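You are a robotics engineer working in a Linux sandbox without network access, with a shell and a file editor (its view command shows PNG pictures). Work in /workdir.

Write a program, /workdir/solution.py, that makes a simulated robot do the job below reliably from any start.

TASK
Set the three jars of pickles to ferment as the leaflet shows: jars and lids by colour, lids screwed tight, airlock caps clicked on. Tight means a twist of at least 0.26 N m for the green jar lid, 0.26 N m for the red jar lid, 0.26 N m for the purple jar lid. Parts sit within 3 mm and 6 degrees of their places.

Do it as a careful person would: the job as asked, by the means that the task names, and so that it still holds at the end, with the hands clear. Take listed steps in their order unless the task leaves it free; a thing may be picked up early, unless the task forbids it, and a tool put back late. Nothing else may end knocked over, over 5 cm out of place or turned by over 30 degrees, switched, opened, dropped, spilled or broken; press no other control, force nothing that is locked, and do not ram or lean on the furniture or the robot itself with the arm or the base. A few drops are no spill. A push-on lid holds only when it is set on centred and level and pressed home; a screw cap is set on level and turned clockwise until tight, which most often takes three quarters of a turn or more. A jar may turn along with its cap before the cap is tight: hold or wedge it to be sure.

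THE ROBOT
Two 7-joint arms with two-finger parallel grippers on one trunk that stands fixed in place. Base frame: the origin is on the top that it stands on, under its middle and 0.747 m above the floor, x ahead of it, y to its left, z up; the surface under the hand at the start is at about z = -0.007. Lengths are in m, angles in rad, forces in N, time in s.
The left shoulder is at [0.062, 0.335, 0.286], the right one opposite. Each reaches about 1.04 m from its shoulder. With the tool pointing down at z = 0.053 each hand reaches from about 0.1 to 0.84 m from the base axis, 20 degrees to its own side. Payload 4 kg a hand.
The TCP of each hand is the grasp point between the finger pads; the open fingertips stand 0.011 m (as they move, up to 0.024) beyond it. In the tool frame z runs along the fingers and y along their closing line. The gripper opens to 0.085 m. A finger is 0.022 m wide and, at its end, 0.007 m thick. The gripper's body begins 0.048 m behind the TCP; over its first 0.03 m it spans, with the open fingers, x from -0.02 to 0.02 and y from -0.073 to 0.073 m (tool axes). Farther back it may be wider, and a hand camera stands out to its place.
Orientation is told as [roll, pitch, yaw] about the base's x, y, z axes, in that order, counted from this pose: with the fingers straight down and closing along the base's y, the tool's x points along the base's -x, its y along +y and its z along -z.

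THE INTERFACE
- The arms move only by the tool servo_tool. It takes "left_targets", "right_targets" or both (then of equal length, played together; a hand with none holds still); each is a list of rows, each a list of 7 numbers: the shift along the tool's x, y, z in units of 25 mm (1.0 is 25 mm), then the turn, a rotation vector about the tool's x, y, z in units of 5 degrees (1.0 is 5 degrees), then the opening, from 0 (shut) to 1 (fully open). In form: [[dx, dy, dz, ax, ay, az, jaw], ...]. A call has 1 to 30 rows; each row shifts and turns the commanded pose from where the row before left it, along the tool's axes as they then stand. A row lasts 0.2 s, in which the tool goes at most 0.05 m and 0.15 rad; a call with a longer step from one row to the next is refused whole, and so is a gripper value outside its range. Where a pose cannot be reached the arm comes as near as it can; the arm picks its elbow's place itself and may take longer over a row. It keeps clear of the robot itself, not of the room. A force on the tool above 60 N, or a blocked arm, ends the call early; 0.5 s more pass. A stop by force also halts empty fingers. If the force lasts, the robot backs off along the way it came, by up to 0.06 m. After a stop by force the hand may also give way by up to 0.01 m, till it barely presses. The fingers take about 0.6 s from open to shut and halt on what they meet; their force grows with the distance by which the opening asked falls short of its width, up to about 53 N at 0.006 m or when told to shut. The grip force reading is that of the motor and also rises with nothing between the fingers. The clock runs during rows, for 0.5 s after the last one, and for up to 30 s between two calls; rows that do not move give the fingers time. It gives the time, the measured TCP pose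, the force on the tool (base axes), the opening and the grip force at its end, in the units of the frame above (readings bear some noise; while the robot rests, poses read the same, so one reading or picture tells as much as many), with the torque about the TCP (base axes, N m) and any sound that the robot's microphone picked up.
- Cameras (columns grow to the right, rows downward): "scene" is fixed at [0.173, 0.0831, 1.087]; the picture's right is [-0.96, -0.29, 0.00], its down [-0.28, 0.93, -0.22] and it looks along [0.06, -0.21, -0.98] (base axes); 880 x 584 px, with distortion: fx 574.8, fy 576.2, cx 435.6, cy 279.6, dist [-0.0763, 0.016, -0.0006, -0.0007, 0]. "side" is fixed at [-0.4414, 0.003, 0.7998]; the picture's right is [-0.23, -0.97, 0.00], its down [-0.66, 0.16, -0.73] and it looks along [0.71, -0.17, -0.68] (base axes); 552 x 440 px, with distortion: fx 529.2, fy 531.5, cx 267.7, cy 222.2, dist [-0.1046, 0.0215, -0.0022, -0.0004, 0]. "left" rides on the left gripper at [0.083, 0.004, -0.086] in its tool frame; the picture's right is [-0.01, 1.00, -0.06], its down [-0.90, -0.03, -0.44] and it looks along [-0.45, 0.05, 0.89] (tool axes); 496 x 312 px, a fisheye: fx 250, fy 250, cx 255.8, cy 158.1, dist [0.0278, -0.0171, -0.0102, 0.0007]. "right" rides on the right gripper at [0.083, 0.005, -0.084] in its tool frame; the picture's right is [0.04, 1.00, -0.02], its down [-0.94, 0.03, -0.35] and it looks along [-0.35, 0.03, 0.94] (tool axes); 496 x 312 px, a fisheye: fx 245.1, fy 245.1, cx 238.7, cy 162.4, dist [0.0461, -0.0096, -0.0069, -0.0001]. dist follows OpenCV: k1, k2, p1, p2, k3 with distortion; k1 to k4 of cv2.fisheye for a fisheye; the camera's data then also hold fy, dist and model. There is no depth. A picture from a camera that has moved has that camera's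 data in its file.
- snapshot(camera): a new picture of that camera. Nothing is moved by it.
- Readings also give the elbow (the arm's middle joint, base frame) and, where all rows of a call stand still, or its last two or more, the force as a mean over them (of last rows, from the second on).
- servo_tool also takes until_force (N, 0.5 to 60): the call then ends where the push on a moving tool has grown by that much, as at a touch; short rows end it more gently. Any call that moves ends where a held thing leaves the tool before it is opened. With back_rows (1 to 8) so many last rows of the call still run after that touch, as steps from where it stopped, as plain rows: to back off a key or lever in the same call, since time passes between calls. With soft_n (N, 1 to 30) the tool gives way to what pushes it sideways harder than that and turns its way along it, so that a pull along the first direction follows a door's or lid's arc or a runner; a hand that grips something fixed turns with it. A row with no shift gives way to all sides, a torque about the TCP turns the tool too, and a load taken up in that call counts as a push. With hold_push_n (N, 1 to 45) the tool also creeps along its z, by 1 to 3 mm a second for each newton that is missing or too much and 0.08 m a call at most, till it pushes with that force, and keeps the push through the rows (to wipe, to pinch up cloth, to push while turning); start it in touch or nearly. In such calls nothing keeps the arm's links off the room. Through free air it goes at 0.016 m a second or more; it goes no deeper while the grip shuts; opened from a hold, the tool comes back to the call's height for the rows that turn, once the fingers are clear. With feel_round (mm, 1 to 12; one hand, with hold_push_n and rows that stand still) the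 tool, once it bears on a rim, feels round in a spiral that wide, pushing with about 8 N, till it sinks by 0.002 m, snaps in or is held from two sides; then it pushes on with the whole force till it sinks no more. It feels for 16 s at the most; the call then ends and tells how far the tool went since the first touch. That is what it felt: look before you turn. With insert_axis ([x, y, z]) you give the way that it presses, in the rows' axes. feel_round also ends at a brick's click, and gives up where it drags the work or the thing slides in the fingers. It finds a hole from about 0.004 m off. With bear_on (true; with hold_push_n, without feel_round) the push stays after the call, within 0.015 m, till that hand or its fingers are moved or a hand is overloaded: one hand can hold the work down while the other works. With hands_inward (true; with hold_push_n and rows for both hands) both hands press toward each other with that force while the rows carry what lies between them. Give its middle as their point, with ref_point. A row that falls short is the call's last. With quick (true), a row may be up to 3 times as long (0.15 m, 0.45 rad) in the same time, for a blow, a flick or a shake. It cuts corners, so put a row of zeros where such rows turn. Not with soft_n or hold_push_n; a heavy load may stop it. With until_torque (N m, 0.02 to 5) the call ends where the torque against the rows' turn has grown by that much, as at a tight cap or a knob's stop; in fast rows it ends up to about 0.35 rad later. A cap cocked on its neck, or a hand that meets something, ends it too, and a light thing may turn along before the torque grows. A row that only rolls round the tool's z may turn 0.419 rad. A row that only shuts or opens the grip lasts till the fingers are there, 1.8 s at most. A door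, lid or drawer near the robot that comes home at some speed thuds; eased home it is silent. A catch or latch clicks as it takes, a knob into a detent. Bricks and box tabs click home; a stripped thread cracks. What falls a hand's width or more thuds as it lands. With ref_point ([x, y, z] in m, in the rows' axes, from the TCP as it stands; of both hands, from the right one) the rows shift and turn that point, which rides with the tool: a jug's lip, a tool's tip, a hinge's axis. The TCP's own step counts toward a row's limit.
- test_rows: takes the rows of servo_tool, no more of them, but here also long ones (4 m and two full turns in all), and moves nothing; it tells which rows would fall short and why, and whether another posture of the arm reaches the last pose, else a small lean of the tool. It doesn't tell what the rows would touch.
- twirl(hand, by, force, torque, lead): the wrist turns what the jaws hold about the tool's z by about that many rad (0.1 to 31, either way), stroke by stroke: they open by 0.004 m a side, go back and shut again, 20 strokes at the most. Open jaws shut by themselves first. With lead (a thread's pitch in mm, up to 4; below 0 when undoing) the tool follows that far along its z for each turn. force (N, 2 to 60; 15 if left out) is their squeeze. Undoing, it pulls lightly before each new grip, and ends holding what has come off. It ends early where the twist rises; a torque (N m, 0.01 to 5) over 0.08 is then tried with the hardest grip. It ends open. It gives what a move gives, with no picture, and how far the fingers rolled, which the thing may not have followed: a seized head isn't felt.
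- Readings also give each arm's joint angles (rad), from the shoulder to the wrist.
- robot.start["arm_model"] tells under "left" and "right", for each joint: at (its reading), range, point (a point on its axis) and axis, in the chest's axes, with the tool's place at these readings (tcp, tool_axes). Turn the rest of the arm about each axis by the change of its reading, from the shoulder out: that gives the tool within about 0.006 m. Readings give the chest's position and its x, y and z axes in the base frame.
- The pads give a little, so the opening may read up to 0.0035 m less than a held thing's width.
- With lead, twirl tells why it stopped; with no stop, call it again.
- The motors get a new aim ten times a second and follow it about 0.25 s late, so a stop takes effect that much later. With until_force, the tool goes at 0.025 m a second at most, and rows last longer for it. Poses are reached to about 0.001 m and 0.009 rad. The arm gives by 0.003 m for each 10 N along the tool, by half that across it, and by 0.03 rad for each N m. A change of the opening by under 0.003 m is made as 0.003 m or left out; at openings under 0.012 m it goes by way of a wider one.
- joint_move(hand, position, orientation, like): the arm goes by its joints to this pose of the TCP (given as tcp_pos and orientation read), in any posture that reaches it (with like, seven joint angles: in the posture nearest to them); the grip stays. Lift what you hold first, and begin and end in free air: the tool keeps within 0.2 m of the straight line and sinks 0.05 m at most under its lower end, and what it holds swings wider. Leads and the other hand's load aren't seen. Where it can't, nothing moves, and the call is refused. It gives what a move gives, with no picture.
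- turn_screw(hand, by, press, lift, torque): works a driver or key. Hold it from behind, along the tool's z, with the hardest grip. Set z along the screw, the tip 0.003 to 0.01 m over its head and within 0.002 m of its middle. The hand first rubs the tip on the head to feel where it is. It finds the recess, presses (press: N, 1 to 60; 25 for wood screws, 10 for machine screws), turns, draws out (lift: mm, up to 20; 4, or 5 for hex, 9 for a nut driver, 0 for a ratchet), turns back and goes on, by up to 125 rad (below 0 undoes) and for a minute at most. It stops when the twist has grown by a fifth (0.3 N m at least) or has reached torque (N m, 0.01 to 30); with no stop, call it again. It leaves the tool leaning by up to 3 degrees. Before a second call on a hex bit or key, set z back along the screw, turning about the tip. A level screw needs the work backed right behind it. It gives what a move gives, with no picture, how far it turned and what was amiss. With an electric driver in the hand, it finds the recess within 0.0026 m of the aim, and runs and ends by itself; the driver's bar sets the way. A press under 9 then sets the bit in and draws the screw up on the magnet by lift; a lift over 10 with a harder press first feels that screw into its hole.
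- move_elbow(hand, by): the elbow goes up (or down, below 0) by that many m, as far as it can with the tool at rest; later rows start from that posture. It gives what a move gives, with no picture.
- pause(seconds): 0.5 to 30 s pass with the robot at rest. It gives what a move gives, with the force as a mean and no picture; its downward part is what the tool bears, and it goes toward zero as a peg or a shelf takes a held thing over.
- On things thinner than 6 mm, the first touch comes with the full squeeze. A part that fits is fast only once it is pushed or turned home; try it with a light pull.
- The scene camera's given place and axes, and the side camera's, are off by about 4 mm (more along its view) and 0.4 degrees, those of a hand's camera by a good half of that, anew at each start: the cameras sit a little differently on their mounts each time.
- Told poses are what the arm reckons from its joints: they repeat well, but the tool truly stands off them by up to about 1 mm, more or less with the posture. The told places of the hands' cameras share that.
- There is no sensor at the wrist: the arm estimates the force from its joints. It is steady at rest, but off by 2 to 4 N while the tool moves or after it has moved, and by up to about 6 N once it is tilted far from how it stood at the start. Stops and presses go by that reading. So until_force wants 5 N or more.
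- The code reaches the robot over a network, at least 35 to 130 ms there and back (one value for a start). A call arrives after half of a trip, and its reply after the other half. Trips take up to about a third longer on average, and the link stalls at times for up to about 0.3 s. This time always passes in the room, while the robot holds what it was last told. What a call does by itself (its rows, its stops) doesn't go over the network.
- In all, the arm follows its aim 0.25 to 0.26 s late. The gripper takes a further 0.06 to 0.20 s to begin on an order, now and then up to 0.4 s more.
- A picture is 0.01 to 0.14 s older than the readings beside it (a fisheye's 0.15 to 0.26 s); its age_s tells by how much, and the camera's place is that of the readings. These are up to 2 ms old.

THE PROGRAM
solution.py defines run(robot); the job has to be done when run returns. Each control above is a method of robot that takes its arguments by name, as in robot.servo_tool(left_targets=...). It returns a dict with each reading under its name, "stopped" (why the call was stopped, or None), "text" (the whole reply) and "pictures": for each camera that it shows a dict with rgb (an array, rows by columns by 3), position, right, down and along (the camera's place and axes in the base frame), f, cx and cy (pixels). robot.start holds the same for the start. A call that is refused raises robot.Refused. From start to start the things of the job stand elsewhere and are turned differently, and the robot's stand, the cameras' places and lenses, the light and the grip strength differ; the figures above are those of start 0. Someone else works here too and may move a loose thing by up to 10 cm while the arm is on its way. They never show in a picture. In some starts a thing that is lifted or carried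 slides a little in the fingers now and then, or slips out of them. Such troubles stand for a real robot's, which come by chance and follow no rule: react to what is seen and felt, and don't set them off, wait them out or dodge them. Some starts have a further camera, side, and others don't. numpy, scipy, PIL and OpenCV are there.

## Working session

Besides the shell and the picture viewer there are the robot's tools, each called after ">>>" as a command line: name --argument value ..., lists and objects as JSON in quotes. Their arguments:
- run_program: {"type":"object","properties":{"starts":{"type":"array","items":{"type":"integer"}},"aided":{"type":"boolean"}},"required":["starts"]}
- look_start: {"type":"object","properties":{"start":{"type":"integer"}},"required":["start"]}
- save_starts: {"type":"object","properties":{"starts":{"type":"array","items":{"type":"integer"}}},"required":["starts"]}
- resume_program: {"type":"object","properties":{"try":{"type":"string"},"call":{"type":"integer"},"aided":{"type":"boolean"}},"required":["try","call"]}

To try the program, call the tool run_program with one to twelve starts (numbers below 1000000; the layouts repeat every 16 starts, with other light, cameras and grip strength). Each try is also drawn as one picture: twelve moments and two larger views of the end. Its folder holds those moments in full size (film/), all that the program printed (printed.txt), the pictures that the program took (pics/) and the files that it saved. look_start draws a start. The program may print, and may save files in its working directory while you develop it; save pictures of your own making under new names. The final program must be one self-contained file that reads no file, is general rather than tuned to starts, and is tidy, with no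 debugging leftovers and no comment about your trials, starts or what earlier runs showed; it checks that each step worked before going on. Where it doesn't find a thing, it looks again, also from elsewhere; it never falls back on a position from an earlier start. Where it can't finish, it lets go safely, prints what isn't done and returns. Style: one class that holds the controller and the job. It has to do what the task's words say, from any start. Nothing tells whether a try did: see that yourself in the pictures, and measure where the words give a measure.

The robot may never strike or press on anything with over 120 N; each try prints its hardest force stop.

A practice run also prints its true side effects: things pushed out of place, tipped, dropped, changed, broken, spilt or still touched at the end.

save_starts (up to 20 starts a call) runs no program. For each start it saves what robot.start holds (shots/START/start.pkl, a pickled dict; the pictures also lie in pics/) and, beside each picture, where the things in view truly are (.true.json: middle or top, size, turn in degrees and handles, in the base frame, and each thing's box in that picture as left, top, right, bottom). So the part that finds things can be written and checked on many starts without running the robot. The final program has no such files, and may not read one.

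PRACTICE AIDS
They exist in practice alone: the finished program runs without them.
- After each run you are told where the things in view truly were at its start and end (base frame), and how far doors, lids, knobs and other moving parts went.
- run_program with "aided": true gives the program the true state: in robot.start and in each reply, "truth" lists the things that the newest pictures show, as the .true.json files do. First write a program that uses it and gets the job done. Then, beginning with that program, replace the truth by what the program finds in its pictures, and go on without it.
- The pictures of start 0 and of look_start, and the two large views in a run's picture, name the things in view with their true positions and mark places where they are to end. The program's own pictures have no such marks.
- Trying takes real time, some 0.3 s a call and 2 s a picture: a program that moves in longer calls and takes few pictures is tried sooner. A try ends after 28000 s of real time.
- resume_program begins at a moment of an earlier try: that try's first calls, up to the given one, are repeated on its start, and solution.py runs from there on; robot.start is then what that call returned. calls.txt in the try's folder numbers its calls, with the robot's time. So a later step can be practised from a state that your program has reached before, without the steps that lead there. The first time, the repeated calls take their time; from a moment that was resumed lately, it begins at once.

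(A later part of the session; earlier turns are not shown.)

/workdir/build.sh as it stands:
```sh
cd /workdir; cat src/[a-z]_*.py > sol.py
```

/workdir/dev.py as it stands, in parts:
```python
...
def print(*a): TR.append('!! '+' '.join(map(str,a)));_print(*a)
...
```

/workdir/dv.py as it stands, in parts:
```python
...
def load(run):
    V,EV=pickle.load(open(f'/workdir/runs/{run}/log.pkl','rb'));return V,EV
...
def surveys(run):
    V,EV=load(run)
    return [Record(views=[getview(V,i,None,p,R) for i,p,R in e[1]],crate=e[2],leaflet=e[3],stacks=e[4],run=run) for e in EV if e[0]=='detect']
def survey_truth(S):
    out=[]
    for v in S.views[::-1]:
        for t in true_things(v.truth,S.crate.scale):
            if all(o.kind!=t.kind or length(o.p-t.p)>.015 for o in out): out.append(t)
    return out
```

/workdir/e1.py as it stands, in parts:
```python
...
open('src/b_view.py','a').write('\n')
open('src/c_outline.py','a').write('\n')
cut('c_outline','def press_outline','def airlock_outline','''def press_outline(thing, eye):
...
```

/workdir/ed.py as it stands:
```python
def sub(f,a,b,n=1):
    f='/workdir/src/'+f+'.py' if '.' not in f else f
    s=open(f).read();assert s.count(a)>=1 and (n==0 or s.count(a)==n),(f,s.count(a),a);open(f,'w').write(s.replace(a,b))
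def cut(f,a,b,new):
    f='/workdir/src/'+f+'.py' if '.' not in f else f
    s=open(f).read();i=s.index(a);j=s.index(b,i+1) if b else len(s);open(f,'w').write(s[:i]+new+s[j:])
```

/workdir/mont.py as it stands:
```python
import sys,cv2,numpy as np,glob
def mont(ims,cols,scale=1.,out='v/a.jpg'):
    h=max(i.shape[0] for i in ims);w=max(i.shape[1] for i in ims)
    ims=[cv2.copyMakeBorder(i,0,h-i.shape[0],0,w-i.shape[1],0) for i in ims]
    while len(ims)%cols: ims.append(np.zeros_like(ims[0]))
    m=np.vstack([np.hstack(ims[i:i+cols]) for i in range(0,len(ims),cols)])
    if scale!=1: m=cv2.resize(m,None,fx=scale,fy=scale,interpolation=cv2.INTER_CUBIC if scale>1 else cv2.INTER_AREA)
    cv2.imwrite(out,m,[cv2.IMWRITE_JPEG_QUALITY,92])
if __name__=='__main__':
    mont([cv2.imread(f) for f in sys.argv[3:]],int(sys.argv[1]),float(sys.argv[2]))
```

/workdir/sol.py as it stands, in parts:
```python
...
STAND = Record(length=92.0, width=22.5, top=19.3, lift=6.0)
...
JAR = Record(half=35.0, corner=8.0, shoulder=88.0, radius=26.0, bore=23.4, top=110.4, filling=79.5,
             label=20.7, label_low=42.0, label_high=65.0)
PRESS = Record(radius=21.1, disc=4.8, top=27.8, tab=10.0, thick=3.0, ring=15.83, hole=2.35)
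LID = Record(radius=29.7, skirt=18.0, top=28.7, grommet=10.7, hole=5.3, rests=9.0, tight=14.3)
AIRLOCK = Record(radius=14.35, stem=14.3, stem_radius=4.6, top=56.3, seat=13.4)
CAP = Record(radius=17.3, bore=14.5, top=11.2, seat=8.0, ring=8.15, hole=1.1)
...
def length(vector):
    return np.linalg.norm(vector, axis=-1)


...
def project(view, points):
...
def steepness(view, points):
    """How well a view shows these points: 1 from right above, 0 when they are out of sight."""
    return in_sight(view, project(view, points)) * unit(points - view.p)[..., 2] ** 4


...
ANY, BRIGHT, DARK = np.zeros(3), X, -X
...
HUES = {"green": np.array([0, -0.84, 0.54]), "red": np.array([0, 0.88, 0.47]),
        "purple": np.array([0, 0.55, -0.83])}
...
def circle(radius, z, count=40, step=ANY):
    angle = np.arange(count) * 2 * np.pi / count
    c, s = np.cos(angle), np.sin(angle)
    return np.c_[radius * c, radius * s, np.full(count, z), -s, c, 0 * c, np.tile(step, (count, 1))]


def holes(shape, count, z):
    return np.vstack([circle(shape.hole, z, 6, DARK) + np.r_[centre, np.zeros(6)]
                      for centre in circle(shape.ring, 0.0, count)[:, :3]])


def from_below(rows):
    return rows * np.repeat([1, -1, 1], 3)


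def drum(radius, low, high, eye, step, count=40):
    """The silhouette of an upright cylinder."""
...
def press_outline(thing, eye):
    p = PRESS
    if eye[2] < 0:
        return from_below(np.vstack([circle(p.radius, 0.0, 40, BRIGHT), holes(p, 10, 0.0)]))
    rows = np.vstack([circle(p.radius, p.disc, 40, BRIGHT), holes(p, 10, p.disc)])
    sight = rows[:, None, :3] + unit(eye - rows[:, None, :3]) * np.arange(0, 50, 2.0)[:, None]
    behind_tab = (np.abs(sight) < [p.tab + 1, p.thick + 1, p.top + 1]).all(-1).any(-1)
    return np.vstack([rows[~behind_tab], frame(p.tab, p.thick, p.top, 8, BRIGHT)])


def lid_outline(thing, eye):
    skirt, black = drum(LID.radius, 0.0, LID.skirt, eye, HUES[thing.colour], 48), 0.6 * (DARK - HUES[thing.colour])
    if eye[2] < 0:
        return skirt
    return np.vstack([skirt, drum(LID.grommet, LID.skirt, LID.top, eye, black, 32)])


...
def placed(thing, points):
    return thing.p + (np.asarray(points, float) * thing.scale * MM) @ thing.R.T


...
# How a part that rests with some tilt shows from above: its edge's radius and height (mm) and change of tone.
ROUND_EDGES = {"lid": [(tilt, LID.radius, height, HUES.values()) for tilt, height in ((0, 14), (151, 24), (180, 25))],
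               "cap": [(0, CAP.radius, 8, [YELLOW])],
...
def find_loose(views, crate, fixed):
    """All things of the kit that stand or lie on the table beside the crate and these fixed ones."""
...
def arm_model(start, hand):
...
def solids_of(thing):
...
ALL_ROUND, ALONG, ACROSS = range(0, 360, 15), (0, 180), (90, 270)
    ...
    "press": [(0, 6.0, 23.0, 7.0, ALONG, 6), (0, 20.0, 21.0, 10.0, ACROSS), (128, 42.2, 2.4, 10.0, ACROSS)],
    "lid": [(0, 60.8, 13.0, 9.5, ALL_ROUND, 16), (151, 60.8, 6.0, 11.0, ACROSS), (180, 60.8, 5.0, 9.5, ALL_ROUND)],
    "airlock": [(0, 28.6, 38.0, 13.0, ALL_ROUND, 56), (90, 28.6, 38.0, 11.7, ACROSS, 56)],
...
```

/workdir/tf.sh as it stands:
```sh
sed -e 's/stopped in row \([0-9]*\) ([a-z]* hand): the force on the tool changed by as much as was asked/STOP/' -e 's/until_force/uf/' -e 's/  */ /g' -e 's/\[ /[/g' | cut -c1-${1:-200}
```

>>> run_program --starts '[48,50]' --aided true

```text
start 48: the program ran to its end; ended at 727 s after 399 calls; force stops 0; side effects: none; picture: runs/013_start48/film.png
truly, at the start (base frame, m): cucumber pickle jar middle [0.113, -0.121, 0.049], turned 129.0 degrees; pickle press middle [0.412, -0.052, 0.007], turned -110.0 degrees; airlock middle [0.5, -0.365, 0.028], turned -67.0 degrees; pepper pickle jar middle [0.072, 0.146, 0.049], turned 14.0 degrees; pickle press middle [0.266, -0.176, 0.007], turned -33.0 degrees; airlock middle [0.547, -0.408, 0.028], turned 99.0 degrees; cabbage pickle jar middle [0.253, 0.053, 0.049], turned -90.0 degrees; pickle press middle [0.436, -0.303, 0.007], turned -44.0 degrees; airlock middle [0.511, -0.508, 0.021], turned 173.0 degrees; green jar lid middle [0.252, -0.29, 0.008], turned 140.0 degrees; airlock cap middle [0.539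, -0.219, -0.001], turned -54.0 degrees; red jar lid middle [0.333, -0.362, 0.008], turned -57.0 degrees; airlock cap middle [0.6, -0.295, -0.001], turned 142.0 degrees; purple jar lid middle [0.411, -0.451, 0.008], turned 48.0 degrees; airlock cap middle [0.665, -0.325, -0.001], turned -158.0 degrees; airlock stand middle [0.547, -0.408, 0.003], turned -43.0 degrees
truly, at the end (base frame, m): 
flip cap: the hands can't meet to turn it over
flip lid: it found no way there; nothing moved
Traceback (most recent call last):
  File "solution.py", line 1682, in run
    try: job.work()
         ~~~~~~~~^^
  File "solution.py", line 1603, in work
    if any(self.attempt("getting ready", self.prepare) for _ in range(2)):
       ~~~^^^^^^^^^^^^^^^^^^^^^^^^^^^^^^^^^^^^^^^^^^^^^^^^^^^^^^^^^^^^^^^
  File "solution.py", line 1603, in <genexpr>
    if any(self.attempt("getting ready", self.prepare) for _ in range(2)):
           ~~~~~~~~~~~~^^^^^^^^^^^^^^^^^^^^^^^^^^^^^^^
  File "solution.py", line 1568, in attempt
    step(*arguments)
    ~~~~^^^^^^^^^^^^
  File "solution.py", line 1710, in prepare
    raise KeyError
KeyError

parts [0, 0, 0] calls 398 pics 91 cpu 131

start 50: the program ran to its end; ended at 737 s after 386 calls; force stops 0; side effects: none; picture: runs/013_start50/film.png
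truly, at the start (base frame, m): cucumber pickle jar middle [0.156, 0.134, 0.05], turned -41.0 degrees; pickle press middle [0.5, 0.078, 0.009], turned -173.0 degrees; airlock middle [0.512, -0.324, 0.03], turned 18.0 degrees; pepper pickle jar middle [0.09, 0.066, 0.05], turned 128.0 degrees; pickle press middle [0.259, -0.212, 0.009], turned 75.0 degrees; airlock middle [0.559, -0.365, 0.03], turned -176.0 degrees; cabbage pickle jar middle [0.298, 0.143, 0.05], turned -173.0 degrees; pickle press middle [0.148, -0.06, 0.009], turned -115.0 degrees; airlock middle [0.512, -0.576, 0.024], turned 103.0 degrees; green jar lid middle [0.225, -0.142, 0.01], turned 137.0 degrees; airlock cap middle [0.541, -0.276, 0.001], turned 91.0 degrees; red jar lid middle [0.368, -0.393, 0.01], turned -31.0 degrees; airlock cap middle [0.62, -0.316, 0.001], turned -76.0 degrees; purple jar lid middle [0.358, -0.26, 0.01], turned 58.0 degrees; airlock cap middle [0.715, -0.429, 0.001], turned 30.0 degrees; airlock stand middle [0.559, -0.365, 0.005], turned -41.0 degrees
truly, at the end (base frame, m): 
flip cap: the hands can't meet to turn it over
flip lid: the hand was stopped on its way
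Traceback (most recent call last):
  File "solution.py", line 1682, in run
    try: job.work()
         ~~~~~~~~^^
  File "solution.py", line 1603, in work
    if any(self.attempt("getting ready", self.prepare) for _ in range(2)):
       ~~~^^^^^^^^^^^^^^^^^^^^^^^^^^^^^^^^^^^^^^^^^^^^^^^^^^^^^^^^^^^^^^^
  File "solution.py", line 1603, in <genexpr>
    if any(self.attempt("getting ready", self.prepare) for _ in range(2)):
           ~~~~~~~~~~~~^^^^^^^^^^^^^^^^^^^^^^^^^^^^^^^
  File "solution.py", line 1568, in attempt
    step(*arguments)
    ~~~~^^^^^^^^^^^^
  File "solution.py", line 1710, in prepare
    raise KeyError
KeyError

parts [0, 0, 0] calls 386 pics 88 cpu 131
```

```bash
cd /workdir && for s in 48 50; do echo == $s; grep -n "PICK\|!!\|FLIPPED\|found\|REFUSED\|short\|SLID\|as far" runs/013_start$s/trace.txt | sh tf.sh 230; done
```

```text
== 48
18: short 18.2 touch_crate 6
44: short 21.4 touch_crate 6
61: found red jar [72.6 146.7 47.8] tilt[0. 0.] yaw-76.4 sc0.997 su0.88 se1.00 | err[0.6 0.7 -1.2] tilt0 yaw14.0 score0.77
62: found green jar [112.9 -122.3 47.7] tilt[0. 0.] yaw-50.9 sc0.997 su0.85 se0.90 | err[-0.1 -1.3 -1.3] tilt0 yaw129.0 score0.64
63: found purple jar [252.4 52.5 48. ] tilt[0. 0.] yaw-89.9 sc0.997 su0.78 se0.92 | err[-0.6 -0.5 -1. ] tilt0 yaw-90.0 score0.58
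64: found red lid [332.6 -362.8 7.7] tilt[0. 0.] yaw-51.7 sc0.997 su0.90 se1.00 | err[-0.4 -0.8 -0.3] tilt0 yaw-57.0 score0.89
65: found green lid [250.8 -289.9 7.4] tilt[0. 0.] yaw-51.7 sc0.997 su0.91 se1.00 | err[-1.2 0.1 -0.6] tilt0 yaw140.0 score0.83
66: found purple lid [410.7 -451.3 7.6] tilt[0. 0.] yaw-51.7 sc0.997 su0.89 se1.00 | err[-0.3 -0.3 -0.4] tilt0 yaw48.0 score0.82
67: found None cap [537.6 -219. -1.6] tilt[0. 0.] yaw-78.7 sc0.997 su0.95 se1.00 | err[-1.4 -0. -0.6] tilt0 yaw-54.0 score0.95
68: found None cap [599.3 -295.1 -1.7] tilt[0. 0.] yaw-33.7 sc0.997 su0.98 se0.93 | err[-0.7 -0.1 -0.7] tilt0 yaw142.0 score0.93
69: found None cap [664.7 -324.3 -1.8] tilt[0. 0.] yaw-66.7 sc0.997 su0.96 se0.76 | err[-0.3 0.7 -0.8] tilt0 yaw-158.0 score0.78
70: found None press [410.9 -52.6 6.5] tilt[0. 0.] yaw-110.2 sc0.997 su0.94 se1.00 | err[-1.1 -0.6 -0.5] tilt0 yaw-110.0 score0.92
71: found None press [265.5 -175.9 6.4] tilt[0. 0.] yaw-32.9 sc0.997 su0.90 se0.99 | err[-0.5 0.1 -0.6] tilt0 yaw-33.0 score0.84
72: found None press [435.3 -302.9 6.3] tilt[0. 0.] yaw-44.4 sc0.997 su0.90 se1.00 | err[-0.7 0.1 -0.7] tilt0 yaw-44.0 score0.82
73: found None stand [546.5 -408.3 2.4] tilt[0. 0.] yaw137.5 sc0.997 su0.80 se0.95 | err[-0.5 -0.3 -0.6] tilt0 yaw-43.0 score0.60
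74: found None airlock [546. -407.7 26.6] tilt[0. 0.] yaw-51.7 sc0.997 su0.94 se1.00 | err[-1. 0.3 -1.4] tilt0 yaw99.0 score0.85
75: found None airlock [510.3 -507.9 20.4] tilt[0. 0.] yaw-51.7 sc0.997 su0.95 se0.88 | err[-0.7 0.1 -0.6] tilt0 yaw173.0 score0.75
76: found None airlock [499.3 -365. 26.5] tilt[0. 0.] yaw-51.7 sc0.997 su0.90 se1.00 | err[-0.7 0. -1.5] tilt0 yaw-67.0 score0.74
77:PICK cap None [537.6 -219. -7.2] right lean0/0 cost7.2 DETOUR
94:!! flip cap: the hands can't meet to turn it over
101: short 0.0 put_down
105:PICK lid purple [410.7 -451.3 -6.7] right lean0/0 cost7.1 DETOUR
143: short 1.0 put_down
146:PICK lid green [250.8 -289.9 -6.9] left lean15/15 cost8.1 DETOUR
169:REFUSED joint_move it found no way there; nothing moved {'position': [0.358, -0.103, 0.369], 'like': [-0.218, 0.729, -0.0, 2.246, -1.31, 1.875, 1.992]}
173:!! flip lid: it found no way there; nothing moved
182: short 0.7 put_down
186:PICK press None [265.5 -175.9 -7.4] left lean0/0 cost7.8 DETOUR
224: short 1.0 put_down
227:PICK press None [410.9 -52.6 -7.4] right lean0/0 cost7.6 DETOUR
265: short 0.8 put_down
268:FLIPPED 294
289: found green jar [112.7 -122.2 47.5] tilt[0. 0.] yaw-50.5 sc0.997 su0.90 se0.70 score0.62
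290: found purple jar [252.2 53. 47.5] tilt[0. 0.] yaw0.4 sc0.997 su0.83 se0.71 score0.52
291: found red jar [71.7 146.5 47.3] tilt[0. 0.] yaw-76.7 sc0.997 su0.64 se0.91 score0.32
292: found red lid [332.9 -362.7 7.5] tilt[0. 0.] yaw-51.7 sc0.997 su0.95 se0.97 score0.92
293: found green lid [222.6 -290.3 7.4] tilt[0. 0.] yaw-51.7 sc0.997 su0.92 se1.00 score0.85
294: found purple lid [393.7 79. 6.7] tilt[-0. -0.] yaw-51.7 sc0.997 su0.90 se1.00 score0.80
295: found None cap [599.7 -294.8 -1.8] tilt[0. 0.] yaw-87.7 sc0.997 su0.98 se0.96 score0.97
296: found None cap [665.1 -324.1 -1.7] tilt[0. 0.] yaw-33.7 sc0.997 su0.98 se0.86 score0.88
297: found None cap [380.2 -585.4 -1.7] tilt[0. 0.] yaw-78.7 sc0.997 su0.96 se0.88 score0.88
298: found None press [435.7 -302.9 5.9] tilt[0. 0.] yaw-44.0 sc0.997 su0.96 se1.00 score0.92
299: found None stand [546.7 -407.5 2.4] tilt[0. 0.] yaw137.4 sc0.997 su0.85 se0.86 score0.63
300: found None airlock [546.2 -407.5 26.2] tilt[0. 0.] yaw-51.7 sc0.997 su0.95 se0.93 score0.82
301: found None airlock [499.6 -364.8 26.5] tilt[0. 0.] yaw-51.7 sc0.997 su0.93 se0.95 score0.75
302: found None airlock [510.5 -507.8 20.3] tilt[0. 0.] yaw-51.7 sc0.997 su0.94 se0.88 score0.73
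325: found purple jar [252.1 52.7 47.5] tilt[0. 0.] yaw-89.3 sc0.997 su0.85 se0.93 score0.73
326: found green jar [112.5 -122. 47.1] tilt[0. 0.] yaw-50.7 sc0.997 su0.88 se0.90 score0.70
327: found red jar [71.9 147. 48.2] tilt[0. 0.] yaw-76.0 sc0.997 su0.82 se1.00 score0.59
328: found red lid [332.7 -362.6 7.2] tilt[0. 0.] yaw-51.7 sc0.997 su0.95 se0.97 score0.92
329: found green lid [222.7 -290.3 7.3] tilt[0. 0.] yaw-51.7 sc0.997 su0.98 se1.00 score0.89
330: found purple lid [393.5 79.2 6.8] tilt[-0. -0.] yaw-51.7 sc0.997 su0.84 se1.00 score0.74
331: found None cap [599.6 -295. -1.7] tilt[0. 0.] yaw-90.7 sc0.997 su1.00 se1.00 score0.99
332: found None cap [380. -585.4 -1.7] tilt[0. 0.] yaw-18.7 sc0.997 su0.98 se0.96 score0.95
333: found None cap [664.9 -324.2 -1.7] tilt[0. 0.] yaw-84.7 sc0.997 su1.00 se0.90 score0.93
334: found None press [435.7 -302.9 6.1] tilt[0. 0.] yaw-44.1 sc0.997 su0.94 se1.00 score0.89
335: found None stand [546.4 -407.5 2.5] tilt[0. 0.] yaw137.4 sc0.997 su0.84 se1.00 score0.68
336: found None airlock [499.3 -364.7 26.4] tilt[0. 0.] yaw-51.7 sc0.997 su0.96 se1.00 score0.89
337: found None airlock [546.2 -407.6 26.4] tilt[0. 0.] yaw-51.7 sc0.997 su0.96 se1.00 score0.86
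338: found None airlock [510.4 -507.7 20.3] tilt[0. 0.] yaw-51.7 sc0.997 su0.96 se1.00 score0.84
341:!! Traceback (most recent call last):
== 50
18: short 20.9 touch_crate 6
42: short 20.0 touch_crate 6
58: found purple jar [297.9 143.6 50.3] tilt[0. 0.] yaw-82.4 sc0.985 su0.80 se0.97 | err[-0.1 0.6 0.3] tilt0 yaw-173.0 score0.58
59: found green jar [155.3 134.4 50.2] tilt[0. 0.] yaw-40.4 sc0.985 su0.84 se0.75 | err[-0.7 0.4 0.2] tilt0 yaw-41.0 score0.56
60: found red jar [89.3 66.2 50.2] tilt[0. 0.] yaw-51.5 sc0.985 su0.74 se0.76 | err[-0.7 0.2 0.2] tilt0 yaw128.0 score0.41
61: found red lid [367.8 -392.7 10.1] tilt[0. 0.] yaw-48.9 sc0.985 su0.91 se1.00 | err[-0.2 0.3 0.1] tilt0 yaw-31.0 score0.90
62: found purple lid [357.6 -259.6 10.2] tilt[0. 0.] yaw-48.9 sc0.985 su0.90 se1.00 | err[-0.4 0.4 0.2] tilt0 yaw58.0 score0.82
63: found green lid [225. -141.6 10.1] tilt[0. 0.] yaw-48.9 sc0.985 su0.90 se0.96 | err[-0. 0.4 0.1] tilt0 yaw137.0 score0.80
64: found None cap [715.3 -429.3 1. ] tilt[0. 0.] yaw-87.9 sc0.985 su0.94 se1.00 | err[0.3 -0.3 -0. ] tilt0 yaw30.0 score0.94
65: found None cap [619.1 -315.3 1.1] tilt[0. 0.] yaw-42.9 sc0.985 su0.92 se1.00 | err[-0.9 0.7 0.1] tilt0 yaw-76.0 score0.92
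66: found None cap [540.1 -276.2 1.3] tilt[0. 0.] yaw-84.9 sc0.985 su0.89 se1.00 | err[-0.9 -0.2 0.3] tilt0 yaw91.0 score0.89
67: found None press [257.8 -211.4 9.3] tilt[0. 0.] yaw-105.3 sc0.985 su0.96 se1.00 | err[-1.2 0.6 0.3] tilt0 yaw75.0 score0.89
68: found None press [499.5 77.4 9.4] tilt[0. 0.] yaw7.1 sc0.985 su0.95 se0.99 | err[-0.5 -0.6 0.4] tilt0 yaw-173.0 score0.89
69: found None press [147.3 -60.3 9.4] tilt[0. 0.] yaw-115.1 sc0.985 su0.95 se1.00 | err[-0.7 -0.3 0.4] tilt0 yaw-115.0 score0.87
70: found None stand [559.1 -365. 5.4] tilt[0. 0.] yaw139.1 sc0.985 su0.82 se0.94 | err[0.1 0. 0.4] tilt0 yaw-41.0 score0.63
71: found None airlock [558.6 -364.8 29.2] tilt[0. 0.] yaw-48.9 sc0.985 su0.89 se1.00 | err[-0.4 0.2 -0.8] tilt0 yaw-176.0 score0.70
72: found None airlock [511.8 -576.3 23.3] tilt[0. 0.] yaw-48.9 sc0.985 su0.86 se1.00 | err[-0.2 -0.3 -0.7] tilt0 yaw103.0 score0.57
73: found None airlock [511.6 -323.9 29.1] tilt[0. 0.] yaw-48.9 sc0.985 su0.77 se1.00 | err[-0.4 0.1 -0.9] tilt0 yaw18.0 score0.53
74:PICK cap None [715.3 -429.3 -4.6] right lean0/0 cost7.3 DETOUR
92:!! flip cap: the hands can't meet to turn it over
100: short 0.2 put_down
104:PICK lid red [367.8 -392.7 -4. ] right lean0/0 cost7.4 DETOUR
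119:!! flip lid: the hand was stopped on its way
123:PICK lid purple [357.6 -259.6 -4. ] right lean0/0 cost7.4 DETOUR
145:!! no route (0.018, np.float64(0.1304264717254442))
167: short -0.6 put_down
170:PICK press None [499.5 77.4 -4.2] left lean0/0 cost7.1 DETOUR
208: short 0.4 put_down
211:PICK press None [257.8 -211.4 -4.4] left lean0/0 cost7.7 DETOUR
248: SLID [0. 0. 2.1] [-0. -0. -0.] press [498.3 -454.9 85.1] tilt[-22.8 38.9] yaw-149.8 sc0.985 su0.98 se1.00
251: short -2.7 put_down
254:FLIPPED 281
277: found green jar [155.6 134.1 50.1] tilt[0. 0.] yaw-40.6 sc0.985 su0.82 se0.84 score0.53
278: found purple jar [297.8 143.5 50.1] tilt[0. 0.] yaw-82.3 sc0.985 su0.82 se0.81 score0.52
279: found red jar [89.8 66.1 49.9] tilt[0. 0.] yaw-51.8 sc0.985 su0.77 se0.87 score0.47
280: found red lid [368.2 -393.6 10.3] tilt[0. 0.] yaw-48.9 sc0.985 su0.91 se0.95 score0.87
281: found green lid [225. -141.7 10.3] tilt[0. 0.] yaw-48.9 sc0.985 su0.85 se1.00 score0.77
282: found purple lid [79.4 -159.8 9.3] tilt[-0. -0.] yaw-48.9 sc0.985 su0.94 se1.00 score0.77
283: found None cap [619.5 -315.4 1.2] tilt[0. 0.] yaw-72.9 sc0.985 su0.92 se1.00 score0.92
284: found None cap [393.5 -521.5 1.3] tilt[0. 0.] yaw-96.9 sc0.985 su0.84 se0.97 score0.82
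285: found None cap [539.9 -276.5 1.3] tilt[0. 0.] yaw-60.9 sc0.985 su0.82 se1.00 score0.75
286: found None press [147.5 -60.3 9.4] tilt[0. 0.] yaw-115.1 sc0.985 su0.96 se1.00 score0.88
287: found None stand [559.5 -364.4 5.3] tilt[0. 0.] yaw139.1 sc0.985 su0.84 se0.82 score0.62
288: found None airlock [558.9 -364.6 29.2] tilt[0. 0.] yaw-48.9 sc0.985 su0.83 se0.96 score0.65
289: found None airlock [512.1 -576. 23.3] tilt[0. 0.] yaw-48.9 sc0.985 su0.81 se0.76 score0.50
290: found None airlock [511.7 -323.9 29.3] tilt[0. 0.] yaw-48.9 sc0.985 su0.80 se0.71 score0.49
312: found purple jar [297.8 143.5 50.5] tilt[0. 0.] yaw-82.6 sc0.985 su0.84 se0.96 score0.67
313: found green jar [155.6 134.5 49.8] tilt[0. 0.] yaw-41.0 sc0.985 su0.83 se0.95 score0.63
314: found red jar [89.8 66. 49.9] tilt[0. 0.] yaw-51.8 sc0.985 su0.84 se0.88 score0.58
315: found red lid [368.1 -393.8 10.1] tilt[0. 0.] yaw-48.9 sc0.985 su0.93 se0.95 score0.90
316: found green lid [225.1 -141.7 10. ] tilt[0. 0.] yaw-48.9 sc0.985 su0.89 se1.00 score0.81
317: found purple lid [79.2 -159.8 9.2] tilt[-0. -0.] yaw-48.9 sc0.985 su0.93 se1.00 score0.76
318: found None cap [619.4 -315.3 1.2] tilt[0. 0.] yaw-63.9 sc0.985 su0.98 se1.00 score0.98
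319: found None cap [540.1 -276.3 1.4] tilt[0. 0.] yaw-78.9 sc0.985 su0.94 se1.00 score0.94
320: found None cap [393.7 -521.7 1.3] tilt[0. 0.] yaw-96.9 sc0.985 su0.89 se0.96 score0.87
321: found None press [147.4 -60.3 9.1] tilt[0. 0.] yaw-115.2 sc0.985 su0.96 se1.00 score0.90
322: found None stand [558.4 -363.8 5.3] tilt[0. 0.] yaw139.1 sc0.985 su0.73 se0.97 score0.57
323: found None airlock [558.7 -364.6 29.1] tilt[0. 0.] yaw-48.9 sc0.985 su0.88 se1.00 score0.76
324: found None airlock [511.5 -323.7 29. ] tilt[0. 0.] yaw-48.9 sc0.985 su0.82 se0.88 score0.63
325: found None airlock [512.1 -576. 23.3] tilt[0. 0.] yaw-48.9 sc0.985 su0.78 se0.90 score0.52
328:!! Traceback (most recent call last):
```

View /workdir/runs/013_start48/film.png

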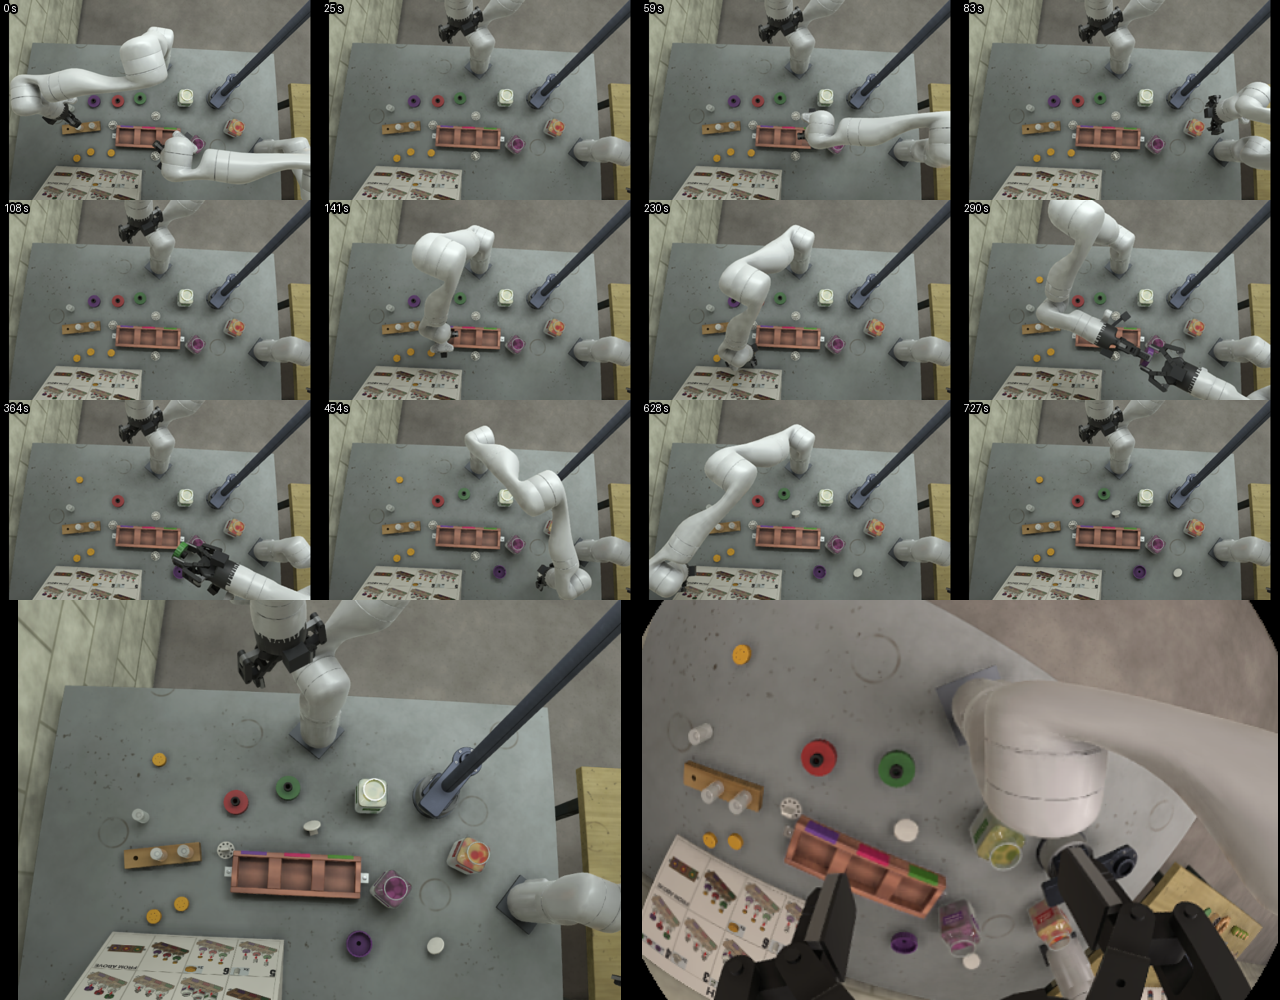

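```bash
cd /workdir && sed -n 118,145p runs/013_start48/trace.txt | sh tf.sh 170; echo; sed -n 160,172p runs/013_start48/trace.txt | sh tf.sh 170; echo; sed -n 104,122p runs/013_start50/trace.txt | sh tf.sh 260; echo; sed -n 226,252p runs/013_start50/trace.txt | sh tf.sh 170
cat > s11.py <<'EOF'
from dv import *
ims=[]
for run,pts in (('013_start48',[(.3935,.079,.01)]),('013_start50',[(.079,-.16,.01),(.498,-.455,.01)])):
    S=surveys(run)[-1]
    for q in pts:
        q=np.array(q);vs=sorted(S.views,key=lambda v:-steepness(v,q[None])[0])[:5]
        for v in vs:
            c=project(v,q);im=cv2.getRectSubPix(np.ascontiguousarray(v.rgb[...,::-1]),(70,70),tuple(map(float,c)));ims.append(cv2.resize(im,None,fx=3,fy=3,interpolation=cv2.INTER_CUBIC))
mont(ims,5,1)
EOF
python3 s11.py
```

```text
 151 t268.6 servo r [410.8 -450.2 21.7] F [-0.3 0.1 -2.1] w59.6
 152 t270.0 servo r [410.9 -450.6 93.7] F [-0.6 0.7 -1.3] w59.6
 measure_held 16 [37] lid [410.6 -450.4 85. ] tilt[0. -0.] yaw-51.7 sc0.988 su0.97 se0.86 | err[-0.4 1.6 -1. ] tilt0 yaw48.0 moved [-0.4 -0.1 -0.1]
 LOAD lid [411. -450.8 85.2] tilt[0. -0.2] yaw-51.7 sc0.997 su0.97 se1.00 | err[0. 1.2 -0.8] tilt0 yaw48.0
 155 t274.4 joint r [360.3 -187.4 176.6] F [-0.3 2. -3.5] w59.6 dq0.01
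 156 t277.4 joint r [348.7 1.3 400. ] F [-2.1 1.1 -0.6] w59.6 dq0.03
 measure_held 17 [38] lid [346.6 9.3 399.2] tilt[14.6 -55.2] yaw14.5 sc0.981 su0.88 se0.86 | err[-1.4 1.3 -0.8] tilt86 yaw9.0 moved [-0.5 0.2 0.4]
 LOAD lid [346.7 8.7 398.9] tilt[14.4 -55.3] yaw14.3 sc0.997 su0.97 se1.00 | err[-1.3 0.7 -1.1] tilt86 yaw9.0
 159 t279.6 servo l [137.2 352.3 415.7] F [0.9 -0.3 0.7] w79.1
 160 t282.1 joint l [230.5 193.6 395.8] F [1.1 -0.2 2.2] w79.1 dq0.01
 161 t284.6 joint l [326.8 94.2 434.2] F [1.7 -1.4 1.8] w79.1 dq0.01
 162 t288.3 servo l [343.3 23.7 401.2] F [1.1 -0.6 2.5] w79.1 uf=7
 163 t289.6 servo l [343.3 23.9 401.5] F [2.8 0.8 2.8] w59.6
 164 t291.0 servo r [349.2 1.5 399.6] F [-3. 2.4 -1.5] w85.1
 165 t292.7 servo r [369.3 -76.2 405.2] F [-0.8 2.9 0.8] w85.1
 166 t295.3 joint r [232.4 -186.7 402. ] F [-0.3 2. -0.6] w85.1 dq0.05
 167 t297.8 joint r [136.7 -352.8 416. ] F [-1.6 0.3 -1.4] w85.1 dq0.03
 measure_held 18 [39] lid [346.9 8.1 399.7] tilt[14.5 -55.3] yaw14.4 sc0.986 su1.00 se0.75 | err[-0.1 1.1 0.7] tilt86 yaw9.0 moved [0.4 -0.3 1. ]
 LOAD lid [346.5 8.2 398.7] tilt[14.4 -55.3] yaw14.4 sc0.997 su0.97 se1.00 | err[-0.5 1.2 -0.3] tilt86 yaw9.0
 170 t304.3 joint l [327.4 54.6 227.5] F [0.2 -1.9 2.1] w59.6 dq0.04
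 171 t308.9 joint l [393.2 77.2 105.6] F [0.6 0.4 1. ] w59.6 dq0.04
 measure_held 19 [40] lid [395.4 81.8 89.4] tilt[13.8 23.8] yaw150.1 sc1.002 su0.99 se0.75 | err[-0.6 0.8 -0.6] tilt151 yaw-164.0 moved [0. -0.1 -0.7]
 LOAD lid [395.1 80.8 90.2] tilt[13.8 23.8] yaw150.1 sc0.997 su0.97 se1.00 | err[-0.9 -0.2 0.2] tilt151 yaw-164.0
 174 t313.3 servo l [394.1 78.2 37.3] F [0.8 -1.4 1.6] w59.6 uf=7
 175 t315.4 servo l [394.1 78.1 26.8] F [0.4 -1.7 2.4] w59.6 uf=8 STOP
 short 1.0 put_down
 176 t316.7 servo l [394.2 78.1 26.7] F [0.6 -1.8 2. ] w74.3
 177 t318.1 servo l [394.8 78.8 88. ] F [0.4 -0.2 0.3] w74.3

 192 t337.9 servo l [254.1 -267. 93.8] F [0.8 -0.4 1.3] w60.5
 measure_held 24 [44] lid [253.6 -269.2 84.1] tilt[-0. 0.] yaw-52.0 sc0.990 su0.95 se0.86 moved [-0.2 0. 0.1]
 LOAD lid [253.8 -269.7 84.2] tilt[0.1 -0.1] yaw-51.7 sc0.997 su1.00 se1.00
 195 t342.1 joint l [322.9 -120.6 254.5] F [1.2 -1.3 0.9] w60.0 dq0.01
 196 t345.2 joint l [349. 0.1 399. ] F [1.1 -1.7 2.6] w60.0 dq0.01
 measure_held 25 [45] lid [351.2 -9. 394.5] tilt[-4.6 55.2] yaw-154.1 sc0.987 su0.84 se0.86 moved [0.2 -0. 0. ]
 LOAD lid [351.2 -8.7 394.2] tilt[-4.7 55.2] yaw-154.1 sc0.997 su1.00 se1.00
 199 t347.5 servo r [136.8 -352.7 415.8] F [-1.7 0.2 -1.3] w79.1
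 200 t353.4 joint r [206. -181.1 385. ] F [-3.7 1.3 0. ] w79.1 dq0.04
REFUSED joint_move it found no way there; nothing moved {'position': [0.358, -0.103, 0.369], 'like': [-0.218, 0.729, -0.0, 2.246, -1.31, 1.875, 1.992]}
 201 t354.6 servo r [206. -181.1 385. ] F [-3.6 1.6 0. ] w85.1
 202 t356.3 servo r [242.6 -240.4 424.4] F [-2.4 1. -1.3] w85.1
 203 t362.2 joint r [136.7 -351.9 415.9] F [0.1 1.1 -0.4] w85.1 dq0.03

PICK lid red [367.8 -392.7 -4. ] right lean0/0 cost7.4 DETOUR
 137 t274.1 servo r [393.4 -521.7 115. ] F [0. -0.9 -0.3] w78.1
 138 t276.8 joint r [363.8 -356.3 180.5] F [1.1 -1.8 0.6] w78.1 dq0.01
 139 t278.9 joint r [317.4 -358.4 89.8] F [0.9 -0.2 1.4] w78.1 dq0.01
 142 t282.1 servo r [367.9 -392.2 90.3] F [0.7 -1.4 -0.7] w78.1
 measure 12 [34, 35] lid [368.1 -392.7 10.1] tilt[0. 0.] yaw-48.9 sc0.985 su0.96 se1.00 | err[0.1 0.3 0.1] tilt0 yaw-31.0 moved [0.3 -0. -0.1]
 measure 13 [34, 35] lid [368.1 -392.7 10.1] tilt[0. 0.] yaw-48.9 sc0.985 su0.96 se1.00 | err[0.1 0.3 0.1] tilt0 yaw-31.0 moved [0.3 -0. -0.1]
 measure 14 [34, 35] lid [368.1 -392.7 10.1] tilt[0. 0.] yaw-48.9 sc0.985 su0.96 se1.00 | err[0.1 0.3 0.1] tilt0 yaw-31.0 moved [0.3 -0. -0.1]
 145 t284.2 servo r [368. -392.9 80.6] F [-0.1 -1. 0.5] w78.1
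 146 t287.2 servo r [367.9 -392.3 18.8] F [0.3 -1.5 0.9] w78.1 uf=7
 147 t288.9 servo r [368. -392.3 18.9] F [-0.3 -0.8 1.6] w59.6
 measure_held 15 [36] lid [368.3 -392. 10. ] tilt[0.1 0.1] yaw-48.7 sc0.979 su0.98 se0.86 | err[0.3 1. -0. ] tilt0 yaw-31.0 moved [0.1 0.4 -0. ]
 LOAD lid [368.2 -392.5 10.1] tilt[0.1 0.1] yaw-48.7 sc0.985 su0.96 se1.00 | err[0.2 0.5 0.1] tilt0 yaw-31.0
 150 t291.0 servo r [368.1 -392.2 23.9] F [0.4 -0.9 -1. ] w59.6
 151 t292.6 servo r [367.9 -392.3 97.1] F [0.1 -0.9 0. ] w0.0 stopped in row 4 (right hand): the held thing left the tool
!! flip lid: the hand was stopped on its way
 152 t294.2 servo r [367.9 -392.5 97. ] F [0.2 -1.1 -0.1] w74.4
 153 t295.4 servo r [368. -392.7 142.3] F [0. -1.8 -1. ] w74.0
 154 t296.2 servo r [368. -392.6 152.4] F [-0.4 0.2 0.2] w74.4

 255 t482.2 servo l [258.7 -211.2 41.7] F [-0.2 0.2 -1.3] w5.9
 256 t483.4 servo l [258.2 -211.6 96.7] F [-0.3 -0.1 -1.7] w5.9
 measure_held 36 [54] press [258.4 -211.5 71.2] tilt[-0. -0.] yaw-105.4 sc0.994 su0.76 se0.54 moved [-0.2 0. 0.6]
 LOAD press [258.5 -211.1 70.4] tilt[-0. -0.1] yaw-105.3 sc0.985 su0.98 se1.00
 259 t489.8 joint l [293.9 -106.4 254. ] F [-0.1 -0.3 -0.4] w5.9 dq0.02
 260 t494.8 joint l [349.4 -0.4 399.4] F [-2.1 -0.5 -1.1] w5.9 dq0.00
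 measure_held 37 [55] press [354.3 -23. 387.8] tilt[-12.5 49.4] yaw-167.6 sc1.000 su0.74 se0.53 moved [-0.3 0.1 0.4]
 LOAD press [355.1 -23.2 387.2] tilt[-12.5 49.4] yaw-167.6 sc0.985 su0.98 se1.00
 263 t497.4 servo r [137. -351.8 416.1] F [0.8 -0.4 0.2] w59.9
 264 t499.7 joint r [250.6 -220.4 408.5] F [1. -1.8 0.2] w59.9 dq0.02
 265 t502.0 joint r [372.4 -113.9 419.3] F [1.1 -0.1 0.2] w59.9 dq0.02
 266 t505.8 servo r [359.3 -42.8 386.9] F [2. 1. 1.7] w59.9 uf=7
 267 t507.1 servo r [359.2 -43. 386.9] F [1.9 0.2 1.8] w41.4
 268 t508.8 servo l [349.1 -0.6 399.2] F [-2.3 -0.2 -0.7] w85.1
 269 t510.4 servo l [332.2 68.8 435.4] F [-0.9 -0.9 -2. ] w85.1
 270 t513.9 joint l [244. 185.9 402.9] F [-1.4 0.5 -0.7] w85.1 dq0.02
 271 t517.4 joint l [136.5 352.7 415.5] F [-1.7 -0.5 0. ] w85.1 dq0.03
 measure_held 38 [56] press [354.6 -22.8 387.7] tilt[-12.6 49.3] yaw-167.5 sc1.018 su0.19 se0.82 moved [-0.1 -0. 0.3]
 LOAD press [354.8 -23.2 387.2] tilt[-12.5 49.3] yaw-167.6 sc0.985 su0.98 se1.00
 274 t521.1 joint r [441.7 -227.6 204.8] F [1.4 0.1 0.3] w41.4 dq0.02
 275 t523.6 joint r [502.8 -462.8 105.1] F [-0.4 -1.2 0.3] w41.4 dq0.00
 measure_held 39 [57] press [497.8 -454.3 84.8] tilt[-22.8 38.9] yaw-149.7 sc1.032 su0.14 se0.80 moved [-0. -0.1 -2. ]
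 SLID [0. 0. 2.1] [-0. -0. -0.] press [498.3 -454.9 85.1] tilt[-22.8 38.9] yaw-149.8 sc0.985 su0.98 se1.00
 278 t528.1 servo r [502.5 -463.1 38.3] F [0.1 -0.9 0.6] w41.4 uf=7
 279 t530.7 servo r [502.8 -463.1 23.9] F [-1. -1.3 2.6] w41.4 uf=8 STOP
 short -2.7 put_down
 280 t531.9 servo r [502.3 -463.8 24.1] F [-0.1 -0.3 2. ] w46.6
```

View /workdir/v/a.jpg

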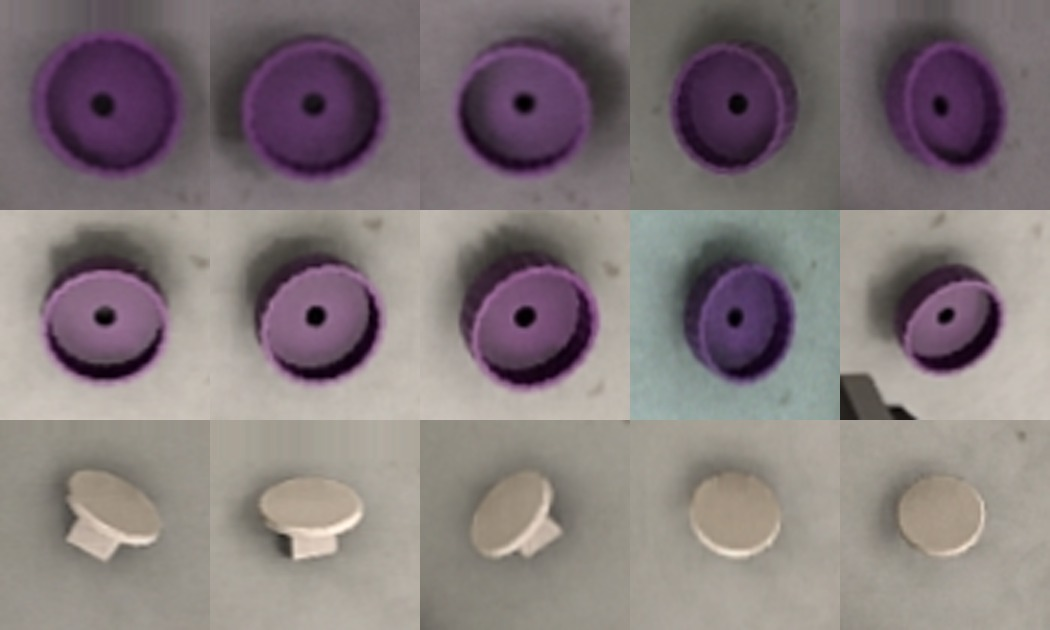

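```bash
cd /workdir && python3 - <<'EOF'
from ed import *
sub('c_outline','return from_below(np.vstack([circle(p.radius, 0.0, 40, BRIGHT), holes(p, 10, 0.0)]))','return drum(p.radius, 0.0, p.disc, eye, BRIGHT, 60)')
sub('c_outline','''        return skirt
''','''        return np.vstack([skirt, from_below(circle(LID.hole, LID.ceiling, 20, black))])
''')
sub('a_head','hole=5.3, rests','hole=4.8, ceiling=15.5, rests')
sub('f_plan','(151, 60.8, 6.0, 11.0, ACROSS), ','')
sub('d_find','[(tilt, LID.radius, height, HUES.values()) for tilt, height in ((0, 14), (151, 24), (180, 25))]','[(0, LID.radius, 14, HUES.values()), (180, LID.radius, 25, HUES.values())]')
EOF
sh build.sh; grep -n "LID.hole" sol.py; cat > d4.py <<'EOF'
from dv import *;import sol
from multiprocessing import Pool
_ex=sol.examined;DBG=[]
def ex(v,g):
    r=_ex(v,g);DBG.append(r);return r
sol.examined=ex
def one(run):
  out=[]
  for S in surveys(run):
    T=survey_truth(S);t0=time.time();DBG.clear();s=run[2:3]+'_'+run[9:]
    L=find_loose([v for v in S.views if v.cam!='scene'],S.crate,[S.leaflet]+[p for k in S.stacks for p in k.parts])
    tl=lambda o:{0:'',90:'L',128:'T',180:'I'}[round(np.degrees(np.arccos(np.clip(o.R[2,2],-1,1))))]
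    for kind in ("jar","lid","cap","press","stand","airlock"):
        s+=' |'+kind[0]
        for o in L:
            if o.kind!=kind: continue
            H=dict(jar=JAR,press=PRESS,airlock=AIRLOCK,cap=CAP,lid=LID,stand=STAND)[o.kind].top;c=placed(o,H/2*Z)
            d=min([length(t.raw['centre']-c)*1e3 for t in T if t.kind==kind] or [0])
            s+=f' {o.score*100:.0f}{tl(o)}'+(f'(d{d:.0f})' if d>3 else '')
        rest=sorted([o for o in DBG if o.kind==kind!='stand' and not any(l.kind==kind and length(l.p-o.p)<.008 and tl(l)==tl(o) for l in L)],key=lambda o:-o.score)
        for t in sorted({tl(o) for o in rest}):
            o=[o for o in rest if tl(o)==t][0];near=min(L,key=lambda l:length(solids_of(l)[0].p-solids_of(o)[0].p),default=None)
            if o.score>.15: s+=f' x{o.score*100:.0f}{t}'+(near.kind[0] if near and length(solids_of(near)[0].p-solids_of(o)[0].p)<.03 else '')
    out.append(s+' %.0fs'%(time.time()-t0))
  return '\n'.join(out)
if __name__=='__main__':
    cv2.setNumThreads(1)
    for s in Pool(2).imap(one,[os.path.basename(p) for a in sys.argv[1:] for p in sorted(glob.glob('runs/'+a))]): print(s,flush=True)
EOF
export OMP_NUM_THREADS=1 OPENBLAS_NUM_THREADS=1; python3 d4.py '013*' '012*' '011*' 2>&1 | cut -c1-200
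python3 - <<'EOF'
from dv import *
st=pickle.load(open('shots/0/start.pkl','rb'));a=arm_model(st,'left');print(a.limits.T,a.links,a.shoulder)
EOF
```

```text
299:        return np.vstack([skirt, from_below(circle(LID.hole, LID.ceiling, 20, black))])
Still running in the background as job /tmp/bash_jobs.1000/de7abc34c5b8 (pid 5518).
```

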